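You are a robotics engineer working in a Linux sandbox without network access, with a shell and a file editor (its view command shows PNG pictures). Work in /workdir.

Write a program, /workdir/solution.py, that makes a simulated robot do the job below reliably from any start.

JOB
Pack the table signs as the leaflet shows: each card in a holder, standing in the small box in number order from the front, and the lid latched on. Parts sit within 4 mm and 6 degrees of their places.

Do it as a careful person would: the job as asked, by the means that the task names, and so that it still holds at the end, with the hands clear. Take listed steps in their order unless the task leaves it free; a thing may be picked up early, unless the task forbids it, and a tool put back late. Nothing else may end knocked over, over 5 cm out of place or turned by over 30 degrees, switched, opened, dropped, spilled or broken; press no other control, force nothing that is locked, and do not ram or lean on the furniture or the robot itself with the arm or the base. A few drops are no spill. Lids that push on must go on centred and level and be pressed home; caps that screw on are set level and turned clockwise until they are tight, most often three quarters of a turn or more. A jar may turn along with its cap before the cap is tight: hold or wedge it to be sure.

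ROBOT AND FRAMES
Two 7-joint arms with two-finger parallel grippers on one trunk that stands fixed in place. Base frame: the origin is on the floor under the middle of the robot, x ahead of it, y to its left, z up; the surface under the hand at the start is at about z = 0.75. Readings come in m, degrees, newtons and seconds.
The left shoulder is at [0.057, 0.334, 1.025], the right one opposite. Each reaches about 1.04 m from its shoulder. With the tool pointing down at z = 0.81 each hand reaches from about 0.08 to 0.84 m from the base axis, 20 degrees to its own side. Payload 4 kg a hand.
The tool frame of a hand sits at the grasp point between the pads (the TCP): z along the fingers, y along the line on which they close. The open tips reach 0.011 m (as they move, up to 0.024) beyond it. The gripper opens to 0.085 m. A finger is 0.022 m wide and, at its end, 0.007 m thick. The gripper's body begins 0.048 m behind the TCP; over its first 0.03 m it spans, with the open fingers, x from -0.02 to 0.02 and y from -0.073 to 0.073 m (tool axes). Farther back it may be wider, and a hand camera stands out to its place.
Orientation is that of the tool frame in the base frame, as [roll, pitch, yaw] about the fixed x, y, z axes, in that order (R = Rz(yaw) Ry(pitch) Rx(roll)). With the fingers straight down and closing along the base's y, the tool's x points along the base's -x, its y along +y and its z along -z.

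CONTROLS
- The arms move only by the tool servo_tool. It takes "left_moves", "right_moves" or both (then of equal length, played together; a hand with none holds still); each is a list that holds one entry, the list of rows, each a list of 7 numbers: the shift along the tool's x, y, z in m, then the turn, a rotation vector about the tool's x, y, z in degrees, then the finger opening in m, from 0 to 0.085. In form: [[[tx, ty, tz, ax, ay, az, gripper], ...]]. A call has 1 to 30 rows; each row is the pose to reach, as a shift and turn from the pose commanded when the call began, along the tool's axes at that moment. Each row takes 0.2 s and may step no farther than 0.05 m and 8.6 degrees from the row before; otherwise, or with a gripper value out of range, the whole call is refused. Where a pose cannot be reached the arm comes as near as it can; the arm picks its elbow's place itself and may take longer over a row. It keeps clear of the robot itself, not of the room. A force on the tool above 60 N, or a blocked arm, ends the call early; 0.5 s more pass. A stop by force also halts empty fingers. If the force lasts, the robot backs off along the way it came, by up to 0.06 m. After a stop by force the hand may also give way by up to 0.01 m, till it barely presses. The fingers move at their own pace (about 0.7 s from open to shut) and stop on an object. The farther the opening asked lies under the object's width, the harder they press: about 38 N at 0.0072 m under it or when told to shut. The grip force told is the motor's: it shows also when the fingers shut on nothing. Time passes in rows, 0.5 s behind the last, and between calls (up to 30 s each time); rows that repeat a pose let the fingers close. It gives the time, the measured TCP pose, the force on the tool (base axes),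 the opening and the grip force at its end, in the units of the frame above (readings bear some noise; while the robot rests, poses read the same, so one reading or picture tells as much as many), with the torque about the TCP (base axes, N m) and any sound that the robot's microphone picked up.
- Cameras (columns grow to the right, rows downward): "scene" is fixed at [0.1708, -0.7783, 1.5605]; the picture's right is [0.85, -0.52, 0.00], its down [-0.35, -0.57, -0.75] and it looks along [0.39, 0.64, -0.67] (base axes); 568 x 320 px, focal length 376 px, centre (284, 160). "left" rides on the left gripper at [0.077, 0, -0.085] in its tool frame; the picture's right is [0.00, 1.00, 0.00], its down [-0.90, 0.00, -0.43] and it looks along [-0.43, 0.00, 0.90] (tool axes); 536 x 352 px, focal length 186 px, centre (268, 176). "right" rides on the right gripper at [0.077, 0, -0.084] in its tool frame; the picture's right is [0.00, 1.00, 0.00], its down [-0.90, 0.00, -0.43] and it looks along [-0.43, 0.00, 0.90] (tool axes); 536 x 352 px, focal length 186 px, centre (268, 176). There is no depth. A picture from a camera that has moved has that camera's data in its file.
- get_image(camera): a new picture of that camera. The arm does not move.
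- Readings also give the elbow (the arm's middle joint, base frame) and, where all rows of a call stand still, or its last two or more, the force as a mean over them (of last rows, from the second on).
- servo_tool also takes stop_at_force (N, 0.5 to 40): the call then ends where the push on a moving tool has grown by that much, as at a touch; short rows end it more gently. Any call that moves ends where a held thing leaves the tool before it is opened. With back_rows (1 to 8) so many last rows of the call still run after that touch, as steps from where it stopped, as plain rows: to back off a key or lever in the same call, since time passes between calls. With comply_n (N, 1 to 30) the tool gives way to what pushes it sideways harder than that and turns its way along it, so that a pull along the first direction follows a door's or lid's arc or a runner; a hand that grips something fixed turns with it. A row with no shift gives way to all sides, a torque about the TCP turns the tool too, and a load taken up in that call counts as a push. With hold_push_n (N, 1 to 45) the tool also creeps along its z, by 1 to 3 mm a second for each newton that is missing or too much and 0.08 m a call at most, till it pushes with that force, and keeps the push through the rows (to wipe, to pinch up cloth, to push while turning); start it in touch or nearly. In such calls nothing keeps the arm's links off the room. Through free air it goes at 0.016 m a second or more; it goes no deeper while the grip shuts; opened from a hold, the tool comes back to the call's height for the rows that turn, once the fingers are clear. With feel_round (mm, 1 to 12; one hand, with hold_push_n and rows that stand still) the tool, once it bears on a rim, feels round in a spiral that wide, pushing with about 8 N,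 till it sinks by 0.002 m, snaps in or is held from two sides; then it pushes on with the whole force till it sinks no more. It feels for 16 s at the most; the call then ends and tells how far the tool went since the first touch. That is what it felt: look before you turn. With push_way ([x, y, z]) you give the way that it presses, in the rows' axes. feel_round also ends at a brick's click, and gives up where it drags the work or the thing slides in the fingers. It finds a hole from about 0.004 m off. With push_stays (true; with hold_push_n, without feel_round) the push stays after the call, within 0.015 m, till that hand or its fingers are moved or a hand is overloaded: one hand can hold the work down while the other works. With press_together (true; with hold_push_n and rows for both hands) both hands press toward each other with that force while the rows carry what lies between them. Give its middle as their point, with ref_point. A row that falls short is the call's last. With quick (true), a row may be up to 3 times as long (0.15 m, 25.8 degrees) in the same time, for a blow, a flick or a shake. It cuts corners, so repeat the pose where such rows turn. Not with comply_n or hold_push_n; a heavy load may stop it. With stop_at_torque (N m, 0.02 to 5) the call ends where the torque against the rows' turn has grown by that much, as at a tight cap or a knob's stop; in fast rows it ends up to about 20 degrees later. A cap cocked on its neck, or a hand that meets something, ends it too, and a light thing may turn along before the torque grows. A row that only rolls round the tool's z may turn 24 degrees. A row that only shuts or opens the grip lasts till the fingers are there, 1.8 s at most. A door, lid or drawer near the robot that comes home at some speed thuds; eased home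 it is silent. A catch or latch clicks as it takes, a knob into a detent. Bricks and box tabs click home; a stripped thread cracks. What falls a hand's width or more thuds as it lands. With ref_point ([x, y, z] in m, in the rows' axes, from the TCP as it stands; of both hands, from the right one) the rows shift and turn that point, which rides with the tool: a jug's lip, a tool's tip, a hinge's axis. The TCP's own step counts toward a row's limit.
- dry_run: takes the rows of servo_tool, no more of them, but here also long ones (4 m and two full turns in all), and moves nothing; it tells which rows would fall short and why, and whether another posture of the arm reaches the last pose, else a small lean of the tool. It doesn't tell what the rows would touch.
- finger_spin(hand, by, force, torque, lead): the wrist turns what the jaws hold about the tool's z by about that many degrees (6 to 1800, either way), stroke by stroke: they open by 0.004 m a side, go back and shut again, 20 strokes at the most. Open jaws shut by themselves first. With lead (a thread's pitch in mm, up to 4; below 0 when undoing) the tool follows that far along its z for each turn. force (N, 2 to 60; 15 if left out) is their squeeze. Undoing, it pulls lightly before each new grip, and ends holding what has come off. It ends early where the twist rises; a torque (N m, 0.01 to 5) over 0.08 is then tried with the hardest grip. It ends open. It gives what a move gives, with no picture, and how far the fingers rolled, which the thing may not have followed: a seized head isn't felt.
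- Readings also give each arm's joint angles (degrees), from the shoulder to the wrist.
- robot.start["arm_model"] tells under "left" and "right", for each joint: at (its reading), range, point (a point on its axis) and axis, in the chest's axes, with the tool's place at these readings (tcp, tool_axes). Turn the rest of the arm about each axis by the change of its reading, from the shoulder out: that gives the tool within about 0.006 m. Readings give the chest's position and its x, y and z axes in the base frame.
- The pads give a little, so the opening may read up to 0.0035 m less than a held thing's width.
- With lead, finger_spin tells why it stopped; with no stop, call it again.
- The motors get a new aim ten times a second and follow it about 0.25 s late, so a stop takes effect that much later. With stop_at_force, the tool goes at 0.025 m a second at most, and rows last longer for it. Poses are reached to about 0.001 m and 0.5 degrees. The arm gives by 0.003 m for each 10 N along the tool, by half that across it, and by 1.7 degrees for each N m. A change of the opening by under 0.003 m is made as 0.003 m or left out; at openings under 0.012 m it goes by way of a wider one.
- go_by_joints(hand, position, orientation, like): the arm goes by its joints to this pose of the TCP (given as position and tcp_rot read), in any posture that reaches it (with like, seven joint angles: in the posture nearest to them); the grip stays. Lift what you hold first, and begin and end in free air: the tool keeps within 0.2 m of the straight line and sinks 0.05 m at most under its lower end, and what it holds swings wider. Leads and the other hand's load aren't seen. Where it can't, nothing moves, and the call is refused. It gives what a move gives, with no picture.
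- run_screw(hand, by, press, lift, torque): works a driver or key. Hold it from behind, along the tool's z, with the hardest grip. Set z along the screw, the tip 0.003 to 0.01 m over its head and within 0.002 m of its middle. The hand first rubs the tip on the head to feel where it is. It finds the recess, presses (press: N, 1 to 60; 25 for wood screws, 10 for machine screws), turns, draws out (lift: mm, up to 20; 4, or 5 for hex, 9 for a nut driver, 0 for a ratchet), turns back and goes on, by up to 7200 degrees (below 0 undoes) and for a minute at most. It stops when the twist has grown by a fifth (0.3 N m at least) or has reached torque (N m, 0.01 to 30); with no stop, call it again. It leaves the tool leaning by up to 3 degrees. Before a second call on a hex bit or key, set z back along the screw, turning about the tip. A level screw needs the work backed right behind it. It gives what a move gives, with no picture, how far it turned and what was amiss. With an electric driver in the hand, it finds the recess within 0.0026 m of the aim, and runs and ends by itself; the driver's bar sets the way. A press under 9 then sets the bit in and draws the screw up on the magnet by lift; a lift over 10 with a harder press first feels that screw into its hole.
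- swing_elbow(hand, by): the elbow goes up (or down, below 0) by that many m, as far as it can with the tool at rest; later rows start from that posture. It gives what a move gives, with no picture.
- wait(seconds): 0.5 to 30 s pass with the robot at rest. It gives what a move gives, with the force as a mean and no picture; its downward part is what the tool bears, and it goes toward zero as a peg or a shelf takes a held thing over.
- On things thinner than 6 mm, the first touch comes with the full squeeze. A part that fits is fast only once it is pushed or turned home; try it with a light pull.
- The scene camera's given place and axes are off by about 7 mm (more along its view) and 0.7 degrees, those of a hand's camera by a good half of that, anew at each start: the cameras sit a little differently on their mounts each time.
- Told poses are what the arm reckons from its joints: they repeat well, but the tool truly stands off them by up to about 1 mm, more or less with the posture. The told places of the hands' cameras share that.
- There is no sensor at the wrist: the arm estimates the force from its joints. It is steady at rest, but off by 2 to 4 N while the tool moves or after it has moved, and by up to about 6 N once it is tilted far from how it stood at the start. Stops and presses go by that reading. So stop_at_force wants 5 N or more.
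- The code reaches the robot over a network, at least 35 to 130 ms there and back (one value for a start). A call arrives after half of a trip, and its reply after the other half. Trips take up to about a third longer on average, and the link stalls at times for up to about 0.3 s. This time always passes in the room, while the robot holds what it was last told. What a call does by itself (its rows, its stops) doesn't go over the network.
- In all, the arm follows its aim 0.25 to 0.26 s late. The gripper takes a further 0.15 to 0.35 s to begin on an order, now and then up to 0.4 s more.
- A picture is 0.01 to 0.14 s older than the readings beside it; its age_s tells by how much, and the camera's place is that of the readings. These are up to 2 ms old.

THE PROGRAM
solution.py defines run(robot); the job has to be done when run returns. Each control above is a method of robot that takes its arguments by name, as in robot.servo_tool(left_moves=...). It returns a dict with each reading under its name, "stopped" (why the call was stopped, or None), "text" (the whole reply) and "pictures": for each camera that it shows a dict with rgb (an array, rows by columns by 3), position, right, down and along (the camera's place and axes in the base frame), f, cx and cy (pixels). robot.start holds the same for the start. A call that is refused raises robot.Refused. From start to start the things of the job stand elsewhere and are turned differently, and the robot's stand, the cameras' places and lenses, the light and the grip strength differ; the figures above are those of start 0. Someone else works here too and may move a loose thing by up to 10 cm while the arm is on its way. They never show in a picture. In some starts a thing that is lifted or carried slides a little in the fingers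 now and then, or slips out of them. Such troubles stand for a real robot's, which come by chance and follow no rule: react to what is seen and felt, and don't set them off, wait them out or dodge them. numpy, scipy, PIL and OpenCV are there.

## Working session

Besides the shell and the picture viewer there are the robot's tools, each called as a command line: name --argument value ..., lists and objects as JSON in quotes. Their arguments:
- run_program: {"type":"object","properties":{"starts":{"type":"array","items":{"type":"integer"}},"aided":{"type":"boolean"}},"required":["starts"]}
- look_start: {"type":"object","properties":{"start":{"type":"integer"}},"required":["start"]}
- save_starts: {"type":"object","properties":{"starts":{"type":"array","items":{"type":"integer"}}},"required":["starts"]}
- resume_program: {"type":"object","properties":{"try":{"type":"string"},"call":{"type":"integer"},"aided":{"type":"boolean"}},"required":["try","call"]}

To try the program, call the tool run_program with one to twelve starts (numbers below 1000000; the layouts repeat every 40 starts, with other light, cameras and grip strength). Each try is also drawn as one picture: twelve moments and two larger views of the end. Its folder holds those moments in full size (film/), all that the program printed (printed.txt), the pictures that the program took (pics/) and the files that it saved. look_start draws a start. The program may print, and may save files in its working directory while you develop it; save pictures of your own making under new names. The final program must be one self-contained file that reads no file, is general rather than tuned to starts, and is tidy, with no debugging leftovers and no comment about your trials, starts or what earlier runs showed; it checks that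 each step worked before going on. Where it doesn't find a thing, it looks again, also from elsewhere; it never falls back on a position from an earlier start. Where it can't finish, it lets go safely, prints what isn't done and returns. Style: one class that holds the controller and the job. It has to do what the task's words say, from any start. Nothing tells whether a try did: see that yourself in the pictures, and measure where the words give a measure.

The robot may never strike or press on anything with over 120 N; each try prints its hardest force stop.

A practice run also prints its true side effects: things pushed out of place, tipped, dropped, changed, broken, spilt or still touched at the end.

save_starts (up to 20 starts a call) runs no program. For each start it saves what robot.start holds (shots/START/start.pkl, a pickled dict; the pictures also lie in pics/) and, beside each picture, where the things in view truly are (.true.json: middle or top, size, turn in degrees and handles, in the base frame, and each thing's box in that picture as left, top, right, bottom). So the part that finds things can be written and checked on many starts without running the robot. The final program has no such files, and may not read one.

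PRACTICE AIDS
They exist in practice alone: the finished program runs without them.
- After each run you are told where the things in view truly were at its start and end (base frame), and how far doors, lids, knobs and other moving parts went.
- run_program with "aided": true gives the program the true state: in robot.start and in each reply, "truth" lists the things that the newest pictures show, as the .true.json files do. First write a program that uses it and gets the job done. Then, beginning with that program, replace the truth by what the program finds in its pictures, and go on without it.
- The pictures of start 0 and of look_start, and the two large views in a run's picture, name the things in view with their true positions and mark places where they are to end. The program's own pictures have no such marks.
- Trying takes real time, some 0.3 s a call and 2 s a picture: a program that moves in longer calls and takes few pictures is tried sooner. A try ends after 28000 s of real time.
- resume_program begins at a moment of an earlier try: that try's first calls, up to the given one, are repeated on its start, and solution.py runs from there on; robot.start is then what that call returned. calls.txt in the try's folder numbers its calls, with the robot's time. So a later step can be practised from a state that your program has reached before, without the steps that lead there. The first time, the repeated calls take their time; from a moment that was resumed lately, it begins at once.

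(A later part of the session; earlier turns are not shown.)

run_program --starts '[8,9,10,11,12,13]' --aided true

```text
start 8: the program ran to its end; ended at 606 s after 321 calls; force stops 0; side effects: none; picture: runs/054_start8/film.png
truly, at the start (base frame, m): small clear box middle [0.546, -0.188, 0.797], turned -102.0 degrees; lid with the black handle middle [0.573, -0.476, 0.769], turned -90.0 degrees; acrylic sign holder middle [0.452, 0.08, 0.781], turned -89.0 degrees; red table card middle [0.579, 0.215, 0.791], turned 9.0 degrees; acrylic sign holder middle [0.545, 0.033, 0.781], turned -90.0 degrees; yellow table card middle [0.589, 0.155, 0.791], turned 9.0 degrees; acrylic sign holder middle [0.608, 0.032, 0.781], turned -92.0 degrees; green table card middle [0.574, 0.244, 0.791], turned 9.0 degrees; acrylic sign holder middle [0.781, -0.046, 0.781], turned -116.0 degrees; blue table card middle [0.585, 0.181, 0.791], turned 9.0 degrees; right latch of the small box middle [0.522, -0.299, 0.81], turned to 158.0 degrees (shut 0.0, open 158.0); left latch of the small box middle [0.57, -0.077, 0.81], turned to 158.0 degrees (shut 0.0, open 158.0); card rack middle [0.582, 0.198, 0.76], turned 9.0 degrees; marker pack middle [0.515, 0.335, 0.759], turned -3.0 degrees; table sign leaflet middle [0.795, -0.39, 0.895], turned -92.0 degrees; red timer middle [0.665, 0.335, 0.759], turned -95.0 degrees
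truly, at the end (base frame, m): small clear box middle [0.546, -0.188, 0.797], turned -102.0 degrees; lid with the black handle middle [0.573, -0.476, 0.769], turned -90.0 degrees; acrylic sign holder middle [0.526, -0.185, 0.785], turned -102.0 degrees; red table card middle [0.485, -0.176, 0.793], turned -102.0 degrees; acrylic sign holder middle [0.606, -0.201, 0.785], turned -102.0 degrees; yellow table card middle [0.526, -0.186, 0.793], turned -102.0 degrees; acrylic sign holder middle [0.486, -0.176, 0.785], turned -102.0 degrees; green table card middle [0.423, 0.039, 0.751], turned 163.0 degrees; acrylic sign holder middle [0.566, -0.193, 0.785], turned -102.0 degrees; blue table card middle [0.587, 0.177, 0.791], turned 10.0 degrees; brown kit box left front ear middle [0.467, 0.491, 0.751], turned to -0.0 degrees (shut 90.0, open 0.0); brown kit box left side middle [0.467, 0.613, 0.751], turned to 0.0 degrees (shut 90.0, open 0.0); right latch of the small box middle [0.522, -0.299, 0.81], turned to 157.8 degrees (shut 0.0, open 158.0); brown kit box front wall middle [0.59, 0.49, 0.751], turned to -0.0 degrees (shut 90.0, open 0.0); brown kit box wall top middle [0.59, 0.46, 0.751], turned to -0.0 degrees (shut 90.0, open 0.0); marker pack middle [0.515, 0.335, 0.759], turned -3.0 degrees
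truly, parts that move: right latch of the small box turns from 0 (shut) to 158 (open) degrees: 158 at the start, 157.8 to 158 on the way, 157.8 at the end; left latch of the small box turns from 0 (shut) to 158 (open) degrees: 158 at the start, 157.7 to 158 on the way, 157.7 at the end; brown kit box left front ear turns from 90 (shut) to 0 (open) degrees: -0 at the start, -0 to -0 on the way, -0 at the end; brown kit box inner wall turns from 90 (shut) to 0 (open) degrees: -0 at the start, -0 to -0 on the way, -0 at the end; brown kit box wall top turns from 90 (shut) to 0 (open) degrees: -0 at the start, -0 to -0 on the way, -0 at the end; brown kit box front wall turns from 90 (shut) to 0 (open) degrees: -0 at the start, -0 to -0 on the way, -0 at the end; brown kit box left side turns from 90 (shut) to 0 (open) degrees: 0 at the start, 0 to 0 on the way, 0 at the end
DROP yellow [-29.0, 345.0, 48.0] call 131 picture 36 [([-30.0, 344.0, 40.0], 1, 10)]
Trouble: dropped.
  (call 131, picture 36)
DROP green [-17.0, 123.0, 113.0] call 185 picture 53 [([-103.0, 163.0, -0.0], 90, -90)]
Trouble: dropped.
  (call 185, picture 53)
  edge 399.0 lane [559.3  40. ] left [414.2  40.1] -90
  flat right [477.8  -6. ] 0 call 201 picture 60
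  flat right [552.6  34.6] -1 call 210 picture 61
  flat left [548.2  25.7] -52 call 220 picture 62
  flat left [550.2  21.4] -86 call 229 picture 63
  flat left [422.2  38.3] -85 call 238 picture 64
  flat left [417.7  39.7] -85 call 248 picture 65
  MISS hand_over left [  5.4   5.7   1.2  -0.    0.1 -12.9] [520.   70.7 940.2  -0.    0.6 -90. ] [   1.   80. -116.   77.  -94. -118.  175.] call 261
Trouble: the right hand did not get a proper grip.
  (call 266, picture 66)
Trouble: the green card is not to be seen in the hand.
  (call 277, picture 71)
Trouble: the green card is not to be seen in the hand.
  (call 288, picture 76)
  MISS survey left [17.7 16.6 22.7  2.5 -2.9 -3.7] [ 500.  400. 1045.   -0.  -35.  -60.] [ -46.   90. -151.  101. -102. -117.  175.] call 290
Trouble: the left arm fell short.
  (call 290, picture 76)
Trouble: the green card is not to be seen in the hand.
  (call 301, picture 81)
Trouble: the green card is not to be seen in the hand.
  (call 312, picture 86)
  MISS survey left [18.9 16.1 23.8  2.1 -3.5 -3.4] [ 500.  400. 1045.   -0.  -35.  -60.] [ -46.   90. -150.  100. -102. -118.  175.] call 314
Trouble: the left arm fell short.
Not done: the green card is not in its holder, nor is what comes after that.
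  high touch put_back 16.2 call 317
t 605.8 calls 321 pictures 86

start 9: the program ran to its end; ended at 451 s after 244 calls; force stops 0; side effects: none; picture: runs/054_start9/film.png
truly, at the start (base frame, m): small clear box middle [0.571, -0.218, 0.797], turned -82.0 degrees; lid with the black handle middle [0.566, -0.489, 0.769], turned -72.0 degrees; acrylic sign holder middle [0.463, 0.025, 0.781], turned -84.0 degrees; red table card middle [0.685, 0.228, 0.791], turned -15.0 degrees; acrylic sign holder middle [0.541, 0.034, 0.781], turned -103.0 degrees; yellow table card middle [0.669, 0.17, 0.791], turned -15.0 degrees; acrylic sign holder middle [0.622, 0.016, 0.781], turned -95.0 degrees; green table card middle [0.693, 0.257, 0.791], turned -15.0 degrees; acrylic sign holder middle [0.785, -0.019, 0.781], turned -82.0 degrees; blue table card middle [0.676, 0.195, 0.791], turned -15.0 degrees; left latch of the small box middle [0.556, -0.105, 0.81], turned to 158.0 degrees (shut 0.0, open 158.0); right latch of the small box middle [0.586, -0.33, 0.81], turned to 158.0 degrees (shut 0.0, open 158.0); marker pack middle [0.515, 0.335, 0.759], turned -3.0 degrees; card rack middle [0.681, 0.211, 0.76], turned -15.0 degrees
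truly, at the end (base frame, m): small clear box middle [0.571, -0.218, 0.797], turned -82.0 degrees; lid with the black handle middle [0.566, -0.489, 0.769], turned -72.0 degrees; acrylic sign holder middle [0.551, -0.22, 0.785], turned -82.0 degrees; red table card middle [0.433, 0.094, 0.751], turned -11.0 degrees; acrylic sign holder middle [0.632, -0.21, 0.785], turned -83.0 degrees; yellow table card middle [0.669, 0.171, 0.791], turned -16.0 degrees; acrylic sign holder middle [0.51, -0.226, 0.785], turned -82.0 degrees; green table card middle [0.693, 0.258, 0.791], turned -16.0 degrees; acrylic sign holder middle [0.591, -0.214, 0.785], turned -82.0 degrees; blue table card middle [0.678, 0.202, 0.791], turned -16.0 degrees; brown kit box left front ear middle [0.467, 0.491, 0.751], turned to -0.0 degrees (shut 90.0, open 0.0); brown kit box left side middle [0.467, 0.613, 0.751], turned to 0.0 degrees (shut 90.0, open 0.0); right latch of the small box middle [0.586, -0.33, 0.81], turned to 157.9 degrees (shut 0.0, open 158.0); brown kit box front wall middle [0.59, 0.49, 0.751], turned to -0.0 degrees (shut 90.0, open 0.0); brown kit box wall top middle [0.59, 0.46, 0.751], turned to -0.0 degrees (shut 90.0, open 0.0); marker pack middle [0.515, 0.335, 0.759], turned -3.0 degrees
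truly, parts that move: left latch of the small box turns from 0 (shut) to 158 (open) degrees: 158 at the start, 157.9 to 158 on the way, 157.9 at the end; right latch of the small box turns from 0 (shut) to 158 (open) degrees: 158 at the start, 157.9 to 158 on the way, 157.9 at the end; brown kit box left front ear turns from 90 (shut) to 0 (open) degrees: -0 at the start, -0 to -0 on the way, -0 at the end; brown kit box inner wall turns from 90 (shut) to 0 (open) degrees: -0 at the start, -0 to -0 on the way, -0 at the end; brown kit box wall top turns from 90 (shut) to 0 (open) degrees: -0 at the start, -0 to -0 on the way, -0 at the end; brown kit box front wall turns from 90 (shut) to 0 (open) degrees: -0 at the start, -0 to -0 on the way, -0 at the end; brown kit box left side turns from 90 (shut) to 0 (open) degrees: 0 at the start, 0 to 0 on the way, 0 at the end; brown kit box right front ear turns from 90 (shut) to 0 (open) degrees: -0 at the start, -0 to -0 on the way, -0 at the end
Trouble: the holder has been moved.
  (call 60, picture 18)
  thud release call 126
DROP red [48.0, 245.0, 125.0] call 129 picture 37 [([34.0, 208.0, 1.0], 90, -15)]
Trouble: dropped.
  (call 129, picture 37)
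  edge 399.0 lane [559.   21.6] right [414.2  96.6] 85
  flat right [574.6  -7.7] 75 call 145 picture 44
  flat left [426.   91.3] 77 call 156 picture 45
  flat left [416.7  95.6] 77 call 165 picture 46
  MISS insert_card right [80.2 12.9 -0.5  0.2  0.2 26. ] [ 515.  -273.1  938.5   -0.     0.8   97.8] [ -16.   80. -117.   88. -100. -118.  175.] call 178
Trouble: the right arm fell short.
  (call 178, picture 47)
  MISS insert_card right [78.9 12.7 -0.6  0.4 -0.1 26.2] [ 514.6 -271.8  938.3   -0.     0.5   97.9] [ -16.   80. -117.   88. -100. -117.  175.] call 192
Trouble: the right arm fell short.
  (call 192, picture 52)
  MISS insert_card right [80.  13.2  0.1  0.4 -0.2 26.1] [ 515.2 -272.3  938.3   -0.     0.5   97.9] [ -16.   81. -117.   88. -100. -118.  175.] call 206
Trouble: the right arm fell short.
  (call 206, picture 57)
  MISS survey right [ 64.7 -61.6 127.    3.  -23.6  -7.1] [ 500. -400. 1045.   -0.  -35.   60.] [ -29.   83. -130.   95. -102. -117.  175.] call 208
Trouble: the right arm fell short.
  (call 208, picture 57)
  MISS insert_card right [80.1 13.2 -0.1  0.3  0.  26.3] [ 514.9 -271.6  938.5   -0.     0.7   98. ] [ -16.   80. -117.   88. -100. -117.  175.] call 222
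Trouble: the right arm fell short.
  (call 222, picture 62)
  MISS insert_card right [79.7 12.3 -0.3  0.4 -0.2 26.2] [ 515.  -271.4  938.6   -0.     0.5   97.9] [ -16.   80. -117.   88. -100. -118.  175.] call 236
Trouble: the right arm fell short.
  (call 236, picture 67)
  MISS survey right [ 64.7 -61.5 127.2   2.9 -23.8  -7.2] [ 500. -400. 1045.   -0.  -35.   60.] [ -29.   83. -130.   95. -102. -118.  175.] call 238
Trouble: the right arm fell short.
Not done: the red card is not in its holder, nor is what comes after that.
t 450.9 calls 244 pictures 67

start 10: the program ran to its end; ended at 623 s after 333 calls; force stops 0; side effects: none; picture: runs/054_start10/film.png
truly, at the start (base frame, m): small clear box middle [0.637, -0.207, 0.797], turned -96.0 degrees; lid with the black handle middle [0.617, -0.466, 0.769], turned 91.0 degrees; acrylic sign holder middle [0.495, 0.044, 0.781], turned -87.0 degrees; red table card middle [0.589, 0.212, 0.791], turned 3.0 degrees; acrylic sign holder middle [0.59, 0.025, 0.781], turned -88.0 degrees; yellow table card middle [0.592, 0.152, 0.791], turned 3.0 degrees; acrylic sign holder middle [0.676, 0.041, 0.781], turned -83.0 degrees; green table card middle [0.588, 0.241, 0.791], turned 3.0 degrees; acrylic sign holder middle [0.784, 0.066, 0.781], turned -104.0 degrees; blue table card middle [0.591, 0.178, 0.791], turned 3.0 degrees; card rack middle [0.59, 0.195, 0.76], turned 3.0 degrees; right latch of the small box middle [0.625, -0.32, 0.81], turned to 158.0 degrees (shut 0.0, open 158.0); left latch of the small box middle [0.65, -0.094, 0.81], turned to 158.0 degrees (shut 0.0, open 158.0); marker pack middle [0.565, 0.335, 0.759], turned -3.0 degrees
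truly, at the end (base frame, m): small clear box middle [0.637, -0.207, 0.797], turned -96.0 degrees; lid with the black handle middle [0.617, -0.466, 0.769], turned 91.0 degrees; acrylic sign holder middle [0.617, -0.204, 0.785], turned -96.0 degrees; red table card middle [0.576, -0.201, 0.793], turned -97.0 degrees; acrylic sign holder middle [0.698, -0.213, 0.785], turned -96.0 degrees; yellow table card middle [0.616, -0.203, 0.793], turned -96.0 degrees; acrylic sign holder middle [0.577, -0.201, 0.785], turned -97.0 degrees; green table card middle [0.586, 0.194, 0.802], turned 3.0 degrees; acrylic sign holder middle [0.657, -0.209, 0.785], turned -96.0 degrees; blue table card middle [0.59, 0.186, 0.791], turned 3.0 degrees; marker pack middle [0.565, 0.335, 0.759], turned -3.0 degrees; right latch of the small box middle [0.625, -0.32, 0.81], turned to 157.8 degrees (shut 0.0, open 158.0); brown kit box front wall middle [0.64, 0.49, 0.751], turned to -0.0 degrees (shut 90.0, open 0.0); brown kit box wall top middle [0.64, 0.46, 0.751], turned to -0.0 degrees (shut 90.0, open 0.0); brown kit box inner wall middle [0.64, 0.431, 0.751], turned to -0.0 degrees (shut 90.0, open 0.0); brown kit box middle [0.64, 0.613, 0.751], turned 0.0 degrees
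truly, parts that move: right latch of the small box turns from 0 (shut) to 158 (open) degrees: 158 at the start, 157.8 to 158 on the way, 157.8 at the end; left latch of the small box turns from 0 (shut) to 158 (open) degrees: 158 at the start, 157.8 to 158 on the way, 157.8 at the end; brown kit box left front ear turns from 90 (shut) to 0 (open) degrees: -0 at the start, -0 to -0 on the way, -0 at the end; brown kit box left side turns from 90 (shut) to 0 (open) degrees: 0 at the start, 0 to 0 on the way, 0 at the end; brown kit box inner wall turns from 90 (shut) to 0 (open) degrees: -0 at the start, -0 to -0 on the way, -0 at the end; brown kit box wall top turns from 90 (shut) to 0 (open) degrees: -0 at the start, -0 to -0 on the way, -0 at the end; brown kit box front wall turns from 90 (shut) to 0 (open) degrees: -0 at the start, -0 to -0 on the way, -0 at the end
  thud release call 107
DROP red [-49.0, 245.0, 125.0] call 110 picture 29 [([-50.0, 284.0, 1.0], 90, -12)]
Trouble: dropped.
  (call 110, picture 29)
  edge 450.0 lane [610.4  22. ] left [465.4  21.9] -80
  flat left [618.3  80.7] -102 call 126 picture 36
  flat left [613.5  27.5] -102 call 136 picture 37
  flat left [613.4  25.5] -81 call 145 picture 38
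  flat left [473.6  21.7] -80 call 154 picture 39
  flat left [466.9  20.8] -81 call 163 picture 40
  MISS release left [-5.   0.6 13.2 -0.5 -3.3 -0.4] [520.2  57.2 970.2  -0.1   1.  -89.9] [27. 37. -8. 72.  8. 75. 53.] call 180
  thud release call 232
DROP green [-89.0, 408.0, 127.0] call 235 picture 56 [([-95.0, 393.0, 52.0], 25, 3)]
Trouble: dropped.
  (call 235, picture 56)
Trouble: the green card is not to be seen.
  (call 249, picture 62)
Trouble: the green card is not to be seen.
  (call 263, picture 68)
Trouble: the green card is not to be seen.
  (call 277, picture 74)
Trouble: the green card is not to be seen.
  (call 291, picture 80)
Trouble: the green card is not to be seen.
  (call 305, picture 86)
Trouble: the green card is not to be seen.
  (call 319, picture 92)
Trouble: the green card is not to be seen.
Not done: the green card is not in its holder, nor is what comes after that.
t 623.1 calls 333 pictures 98

start 11: the program ran to its end; ended at 658 s after 360 calls; force stops 0; side effects: none; picture: runs/054_start11/film.png
truly, at the start (base frame, m): small clear box middle [0.671, -0.1, 0.797], turned -82.0 degrees; lid with the black handle middle [0.686, -0.395, 0.769], turned 18.0 degrees; acrylic sign holder middle [0.543, 0.168, 0.781], turned -93.0 degrees; red table card middle [0.657, 0.337, 0.791], turned 6.0 degrees; acrylic sign holder middle [0.641, 0.119, 0.781], turned -102.0 degrees; yellow table card middle [0.663, 0.278, 0.791], turned 6.0 degrees; acrylic sign holder middle [0.715, 0.162, 0.781], turned -87.0 degrees; green table card middle [0.654, 0.367, 0.791], turned 6.0 degrees; acrylic sign holder middle [0.899, 0.064, 0.781], turned -61.0 degrees; blue table card middle [0.66, 0.304, 0.791], turned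 6.0 degrees; card rack middle [0.659, 0.32, 0.76], turned 6.0 degrees; marker pack middle [0.615, 0.435, 0.759], turned -3.0 degrees; left latch of the small box middle [0.655, 0.012, 0.81], turned to 158.0 degrees (shut 0.0, open 158.0)
truly, at the end (base frame, m): small clear box middle [0.671, -0.1, 0.797], turned -82.0 degrees; lid with the black handle middle [0.686, -0.395, 0.769], turned 18.0 degrees; acrylic sign holder middle [0.65, -0.101, 0.785], turned -82.0 degrees; red table card middle [0.61, -0.107, 0.793], turned -82.0 degrees; acrylic sign holder middle [0.732, -0.091, 0.785], turned -82.0 degrees; yellow table card middle [0.65, -0.101, 0.793], turned -82.0 degrees; acrylic sign holder middle [0.61, -0.108, 0.785], turned -82.0 degrees; green table card middle [0.69, -0.096, 0.793], turned 98.0 degrees; acrylic sign holder middle [0.69, -0.097, 0.785], turned -82.0 degrees; blue table card middle [0.732, -0.09, 0.793], turned -82.0 degrees; brown kit box left front ear middle [0.567, 0.591, 0.751], turned to -0.0 degrees (shut 90.0, open 0.0); marker pack middle [0.615, 0.435, 0.759], turned -3.0 degrees; brown kit box inner wall middle [0.69, 0.531, 0.751], turned to -0.0 degrees (shut 90.0, open 0.0); brown kit box left side middle [0.567, 0.713, 0.751], turned to 0.0 degrees (shut 90.0, open 0.0); brown kit box wall top middle [0.69, 0.56, 0.751], turned to -0.0 degrees (shut 90.0, open 0.0); brown kit box front wall middle [0.69, 0.59, 0.751], turned to -0.0 degrees (shut 90.0, open 0.0)
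truly, parts that move: left latch of the small box turns from 0 (shut) to 158 (open) degrees: 158 at the start, 157.5 to 158 on the way, 157.5 at the end; brown kit box left front ear turns from 90 (shut) to 0 (open) degrees: -0 at the start, -0 to -0 on the way, -0 at the end; right latch of the small box turns from 0 (shut) to 158 (open) degrees: 158 at the start, 157.8 to 158 on the way, 157.8 at the end; brown kit box inner wall turns from 90 (shut) to 0 (open) degrees: -0 at the start, -0 to -0 on the way, -0 at the end; brown kit box left side turns from 90 (shut) to 0 (open) degrees: 0 at the start, 0 to 0 on the way, 0 at the end; brown kit box wall top turns from 90 (shut) to 0 (open) degrees: -0 at the start, -0 to -0 on the way, -0 at the end; brown kit box front wall turns from 90 (shut) to 0 (open) degrees: -0 at the start, -0 to -0 on the way, -0 at the end
  (call 96, picture 25)
DROP red [-32.0, 145.0, 114.0] call 147 picture 40 [([6.0, 214.0, 1.0], 90, 15)]
Trouble: dropped.
  (call 147, picture 40)
  edge 500.0 lane [659.8 137.7] left [515.  137.7] -90
  flat left [646.  113.5] -75 call 163 picture 47
  flat left [644.2 110.2] -90 call 173 picture 48
  flat left [525.2 135.1] -90 call 182 picture 49
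  flat left [516.7 137. ] -90 call 191 picture 50
  thud release call 222
DROP yellow [46.0, 375.0, 116.0] call 225 picture 58 [([47.0, 374.0, 41.0], 2, 6)]
Trouble: dropped.
  (call 225, picture 58)
  thud release call 272
DROP green [-9.0, 255.0, 125.0] call 275 picture 74 [([-21.0, 218.0, 1.0], 90, -12)]
Trouble: dropped.
  (call 275, picture 74)
  edge 499.0 lane [659.5 139.8] right [514.5 139.8] 75
  flat left [617.3 113.2] 78 call 291 picture 81
  flat left [522.6 136.8] 79 call 301 picture 82
  flat left [515.7 138.7] 79 call 311 picture 83
The signs are packed and the lid is latched.
t 657.7 calls 360 pictures 95

start 12: the program ran to its end; ended at 478 s after 258 calls; force stops 0; side effects: none; picture: runs/054_start12/film.png
truly, at the start (base frame, m): small clear box middle [0.601, -0.08, 0.797], turned -88.0 degrees; lid with the black handle middle [0.623, -0.382, 0.769], turned 168.0 degrees; acrylic sign holder middle [0.515, 0.156, 0.781], turned -100.0 degrees; red table card middle [0.564, 0.34, 0.791], turned -5.0 degrees; acrylic sign holder middle [0.586, 0.142, 0.781], turned -94.0 degrees; yellow table card middle [0.558, 0.28, 0.791], turned -5.0 degrees; acrylic sign holder middle [0.658, 0.127, 0.781], turned -80.0 degrees; green table card middle [0.566, 0.369, 0.791], turned -5.0 degrees; acrylic sign holder middle [0.851, 0.093, 0.781], turned -120.0 degrees; blue table card middle [0.56, 0.306, 0.791], turned -5.0 degrees; right latch of the small box middle [0.606, -0.194, 0.81], turned to 158.0 degrees (shut 0.0, open 158.0); left latch of the small box middle [0.596, 0.033, 0.81], turned to 158.0 degrees (shut 0.0, open 158.0); card rack middle [0.562, 0.323, 0.76], turned -5.0 degrees; marker pack middle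 [0.565, 0.435, 0.759], turned -3.0 degrees
truly, at the end (base frame, m): small clear box middle [0.601, -0.08, 0.797], turned -88.0 degrees; lid with the black handle middle [0.623, -0.382, 0.769], turned 168.0 degrees; acrylic sign holder middle [0.58, -0.082, 0.785], turned -87.0 degrees; red table card middle [0.54, -0.083, 0.793], turned -88.0 degrees; acrylic sign holder middle [0.662, -0.077, 0.785], turned -87.0 degrees; yellow table card middle [0.572, 0.271, 0.771], turned -7.0 degrees; acrylic sign holder middle [0.54, -0.082, 0.785], turned -88.0 degrees; green table card middle [0.565, 0.373, 0.791], turned -6.0 degrees; acrylic sign holder middle [0.622, -0.08, 0.785], turned -88.0 degrees; blue table card middle [0.561, 0.313, 0.791], turned -6.0 degrees; marker pack middle [0.565, 0.435, 0.759], turned -3.0 degrees; brown kit box left front ear middle [0.517, 0.591, 0.751], turned to -0.0 degrees (shut 90.0, open 0.0); card rack middle [0.562, 0.325, 0.76], turned -6.0 degrees; brown kit box inner wall middle [0.64, 0.531, 0.751], turned to -0.0 degrees (shut 90.0, open 0.0); brown kit box wall top middle [0.64, 0.56, 0.751], turned to -0.0 degrees (shut 90.0, open 0.0); brown kit box front wall middle [0.64, 0.59, 0.751], turned to -0.0 degrees (shut 90.0, open 0.0)
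truly, parts that move: right latch of the small box turns from 0 (shut) to 158 (open) degrees: 158 at the start, 157.9 to 158 on the way, 157.9 at the end; left latch of the small box turns from 0 (shut) to 158 (open) degrees: 158 at the start, 157.9 to 158 on the way, 157.9 at the end; brown kit box left front ear turns from 90 (shut) to 0 (open) degrees: -0 at the start, -0 to -0 on the way, -0 at the end; brown kit box inner wall turns from 90 (shut) to 0 (open) degrees: -0 at the start, -0 to -0 on the way, -0 at the end; brown kit box wall top turns from 90 (shut) to 0 (open) degrees: -0 at the start, -0 to -0 on the way, -0 at the end; brown kit box front wall turns from 90 (shut) to 0 (open) degrees: -0 at the start, -0 to -0 on the way, -0 at the end
DROP red [-20.0, 423.0, 65.0] call 109 picture 29 [([-18.0, 424.0, 41.0], 4, -6)]
Trouble: dropped.
  (call 109, picture 29)
  thud release call 157
DROP yellow [-17.0, 326.0, 124.0] call 160 picture 45 [([-12.0, 351.0, 21.0], 90, -7)]
Trouble: dropped.
  (call 160, picture 45)
Trouble: the yellow card is not to be seen.
  (call 174, picture 51)
Trouble: the yellow card is not to be seen.
  (call 188, picture 57)
Trouble: the yellow card is not to be seen.
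  (call 202, picture 63)
Trouble: the yellow card is not to be seen.
  (call 216, picture 69)
Trouble: the yellow card is not to be seen.
  (call 230, picture 75)
Trouble: the yellow card is not to be seen.
  (call 244, picture 81)
Trouble: the yellow card is not to be seen.
Not done: the yellow card is not in its holder, nor is what comes after that.
t 477.8 calls 258 pictures 87

start 13: the program ran to its end; ended at 369 s after 208 calls; force stops 0; side effects: none; picture: runs/054_start13/film.png
truly, at the start (base frame, m): small clear box middle [0.638, -0.224, 0.797], turned -98.0 degrees; lid with the black handle middle [0.594, -0.502, 0.769], turned 91.0 degrees; acrylic sign holder middle [0.493, 0.04, 0.781], turned -86.0 degrees; red table card middle [0.682, 0.215, 0.791], turned -5.0 degrees; acrylic sign holder middle [0.595, 0.003, 0.781], turned -93.0 degrees; yellow table card middle [0.677, 0.155, 0.791], turned -5.0 degrees; acrylic sign holder middle [0.678, -0.001, 0.781], turned -85.0 degrees; green table card middle [0.684, 0.245, 0.791], turned -5.0 degrees; acrylic sign holder middle [0.831, 0.019, 0.781], turned -61.0 degrees; blue table card middle [0.679, 0.182, 0.791], turned -5.0 degrees; right latch of the small box middle [0.621, -0.336, 0.81], turned to 158.0 degrees (shut 0.0, open 158.0); brown kit box left side middle [0.517, 0.613, 0.751], turned to 0.0 degrees (shut 90.0, open 0.0); left latch of the small box middle [0.654, -0.112, 0.81], turned to 158.0 degrees (shut 0.0, open 158.0); brown kit box left back ear middle [0.517, 0.736, 0.751], turned to 0.0 degrees (shut 90.0, open 0.0); brown kit box left front ear middle [0.517, 0.491, 0.751], turned to -0.0 degrees (shut 90.0, open 0.0); brown kit box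 middle [0.64, 0.613, 0.751], turned 0.0 degrees
truly, at the end (base frame, m): small clear box middle [0.638, -0.224, 0.797], turned -98.0 degrees; lid with the black handle middle [0.594, -0.502, 0.769], turned 91.0 degrees; acrylic sign holder middle [0.617, -0.221, 0.785], turned -98.0 degrees; red table card middle [0.655, 0.123, 0.762], turned -5.0 degrees; acrylic sign holder middle [0.698, -0.233, 0.785], turned -98.0 degrees; yellow table card middle [0.677, 0.162, 0.791], turned -5.0 degrees; acrylic sign holder middle [0.577, -0.215, 0.785], turned -98.0 degrees; green table card middle [0.685, 0.249, 0.791], turned -5.0 degrees; acrylic sign holder middle [0.657, -0.228, 0.785], turned -98.0 degrees; blue table card middle [0.68, 0.192, 0.791], turned -5.0 degrees; brown kit box left front ear middle [0.517, 0.491, 0.751], turned to -0.0 degrees (shut 90.0, open 0.0); brown kit box left side middle [0.517, 0.613, 0.751], turned to 0.0 degrees (shut 90.0, open 0.0); right latch of the small box middle [0.621, -0.336, 0.81], turned to 157.9 degrees (shut 0.0, open 158.0); marker pack middle [0.565, 0.335, 0.759], turned -3.0 degrees; brown kit box front wall middle [0.64, 0.49, 0.751], turned to -0.0 degrees (shut 90.0, open 0.0); brown kit box wall top middle [0.64, 0.46, 0.751], turned to -0.0 degrees (shut 90.0, open 0.0)
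truly, parts that move: right latch of the small box turns from 0 (shut) to 158 (open) degrees: 158 at the start, 157.9 to 158 on the way, 157.9 at the end; brown kit box left side turns from 90 (shut) to 0 (open) degrees: 0 at the start, 0 to 0 on the way, 0 at the end; left latch of the small box turns from 0 (shut) to 158 (open) degrees: 158 at the start, 157.9 to 158 on the way, 157.9 at the end; brown kit box left back ear turns from 90 (shut) to 0 (open) degrees: 0 at the start, 0 to 0 on the way, 0 at the end; brown kit box left front ear turns from 90 (shut) to 0 (open) degrees: -0 at the start, -0 to -0 on the way, -0 at the end; brown kit box inner wall turns from 90 (shut) to 0 (open) degrees: -0 at the start, -0 to -0 on the way, -0 at the end; brown kit box wall top turns from 90 (shut) to 0 (open) degrees: -0 at the start, -0 to -0 on the way, -0 at the end; brown kit box front wall turns from 90 (shut) to 0 (open) degrees: -0 at the start, -0 to -0 on the way, -0 at the end
  thud release call 107
DROP red [-33.0, 329.0, 126.0] call 110 picture 29 [([-33.0, 346.0, 12.0], 71, -5)]
Trouble: dropped.
  (call 110, picture 29)
Trouble: the red card is not to be seen.
  (call 124, picture 35)
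Trouble: the red card is not to be seen.
  (call 138, picture 41)
Trouble: the red card is not to be seen.
  (call 152, picture 47)
Trouble: the red card is not to be seen.
  (call 166, picture 53)
Trouble: the red card is not to be seen.
  (call 180, picture 59)
Trouble: the red card is not to be seen.
  (call 194, picture 65)
Trouble: the red card is not to be seen.
Not done: the red card is not in its holder, nor is what comes after that.
t 369.1 calls 208 pictures 71
```

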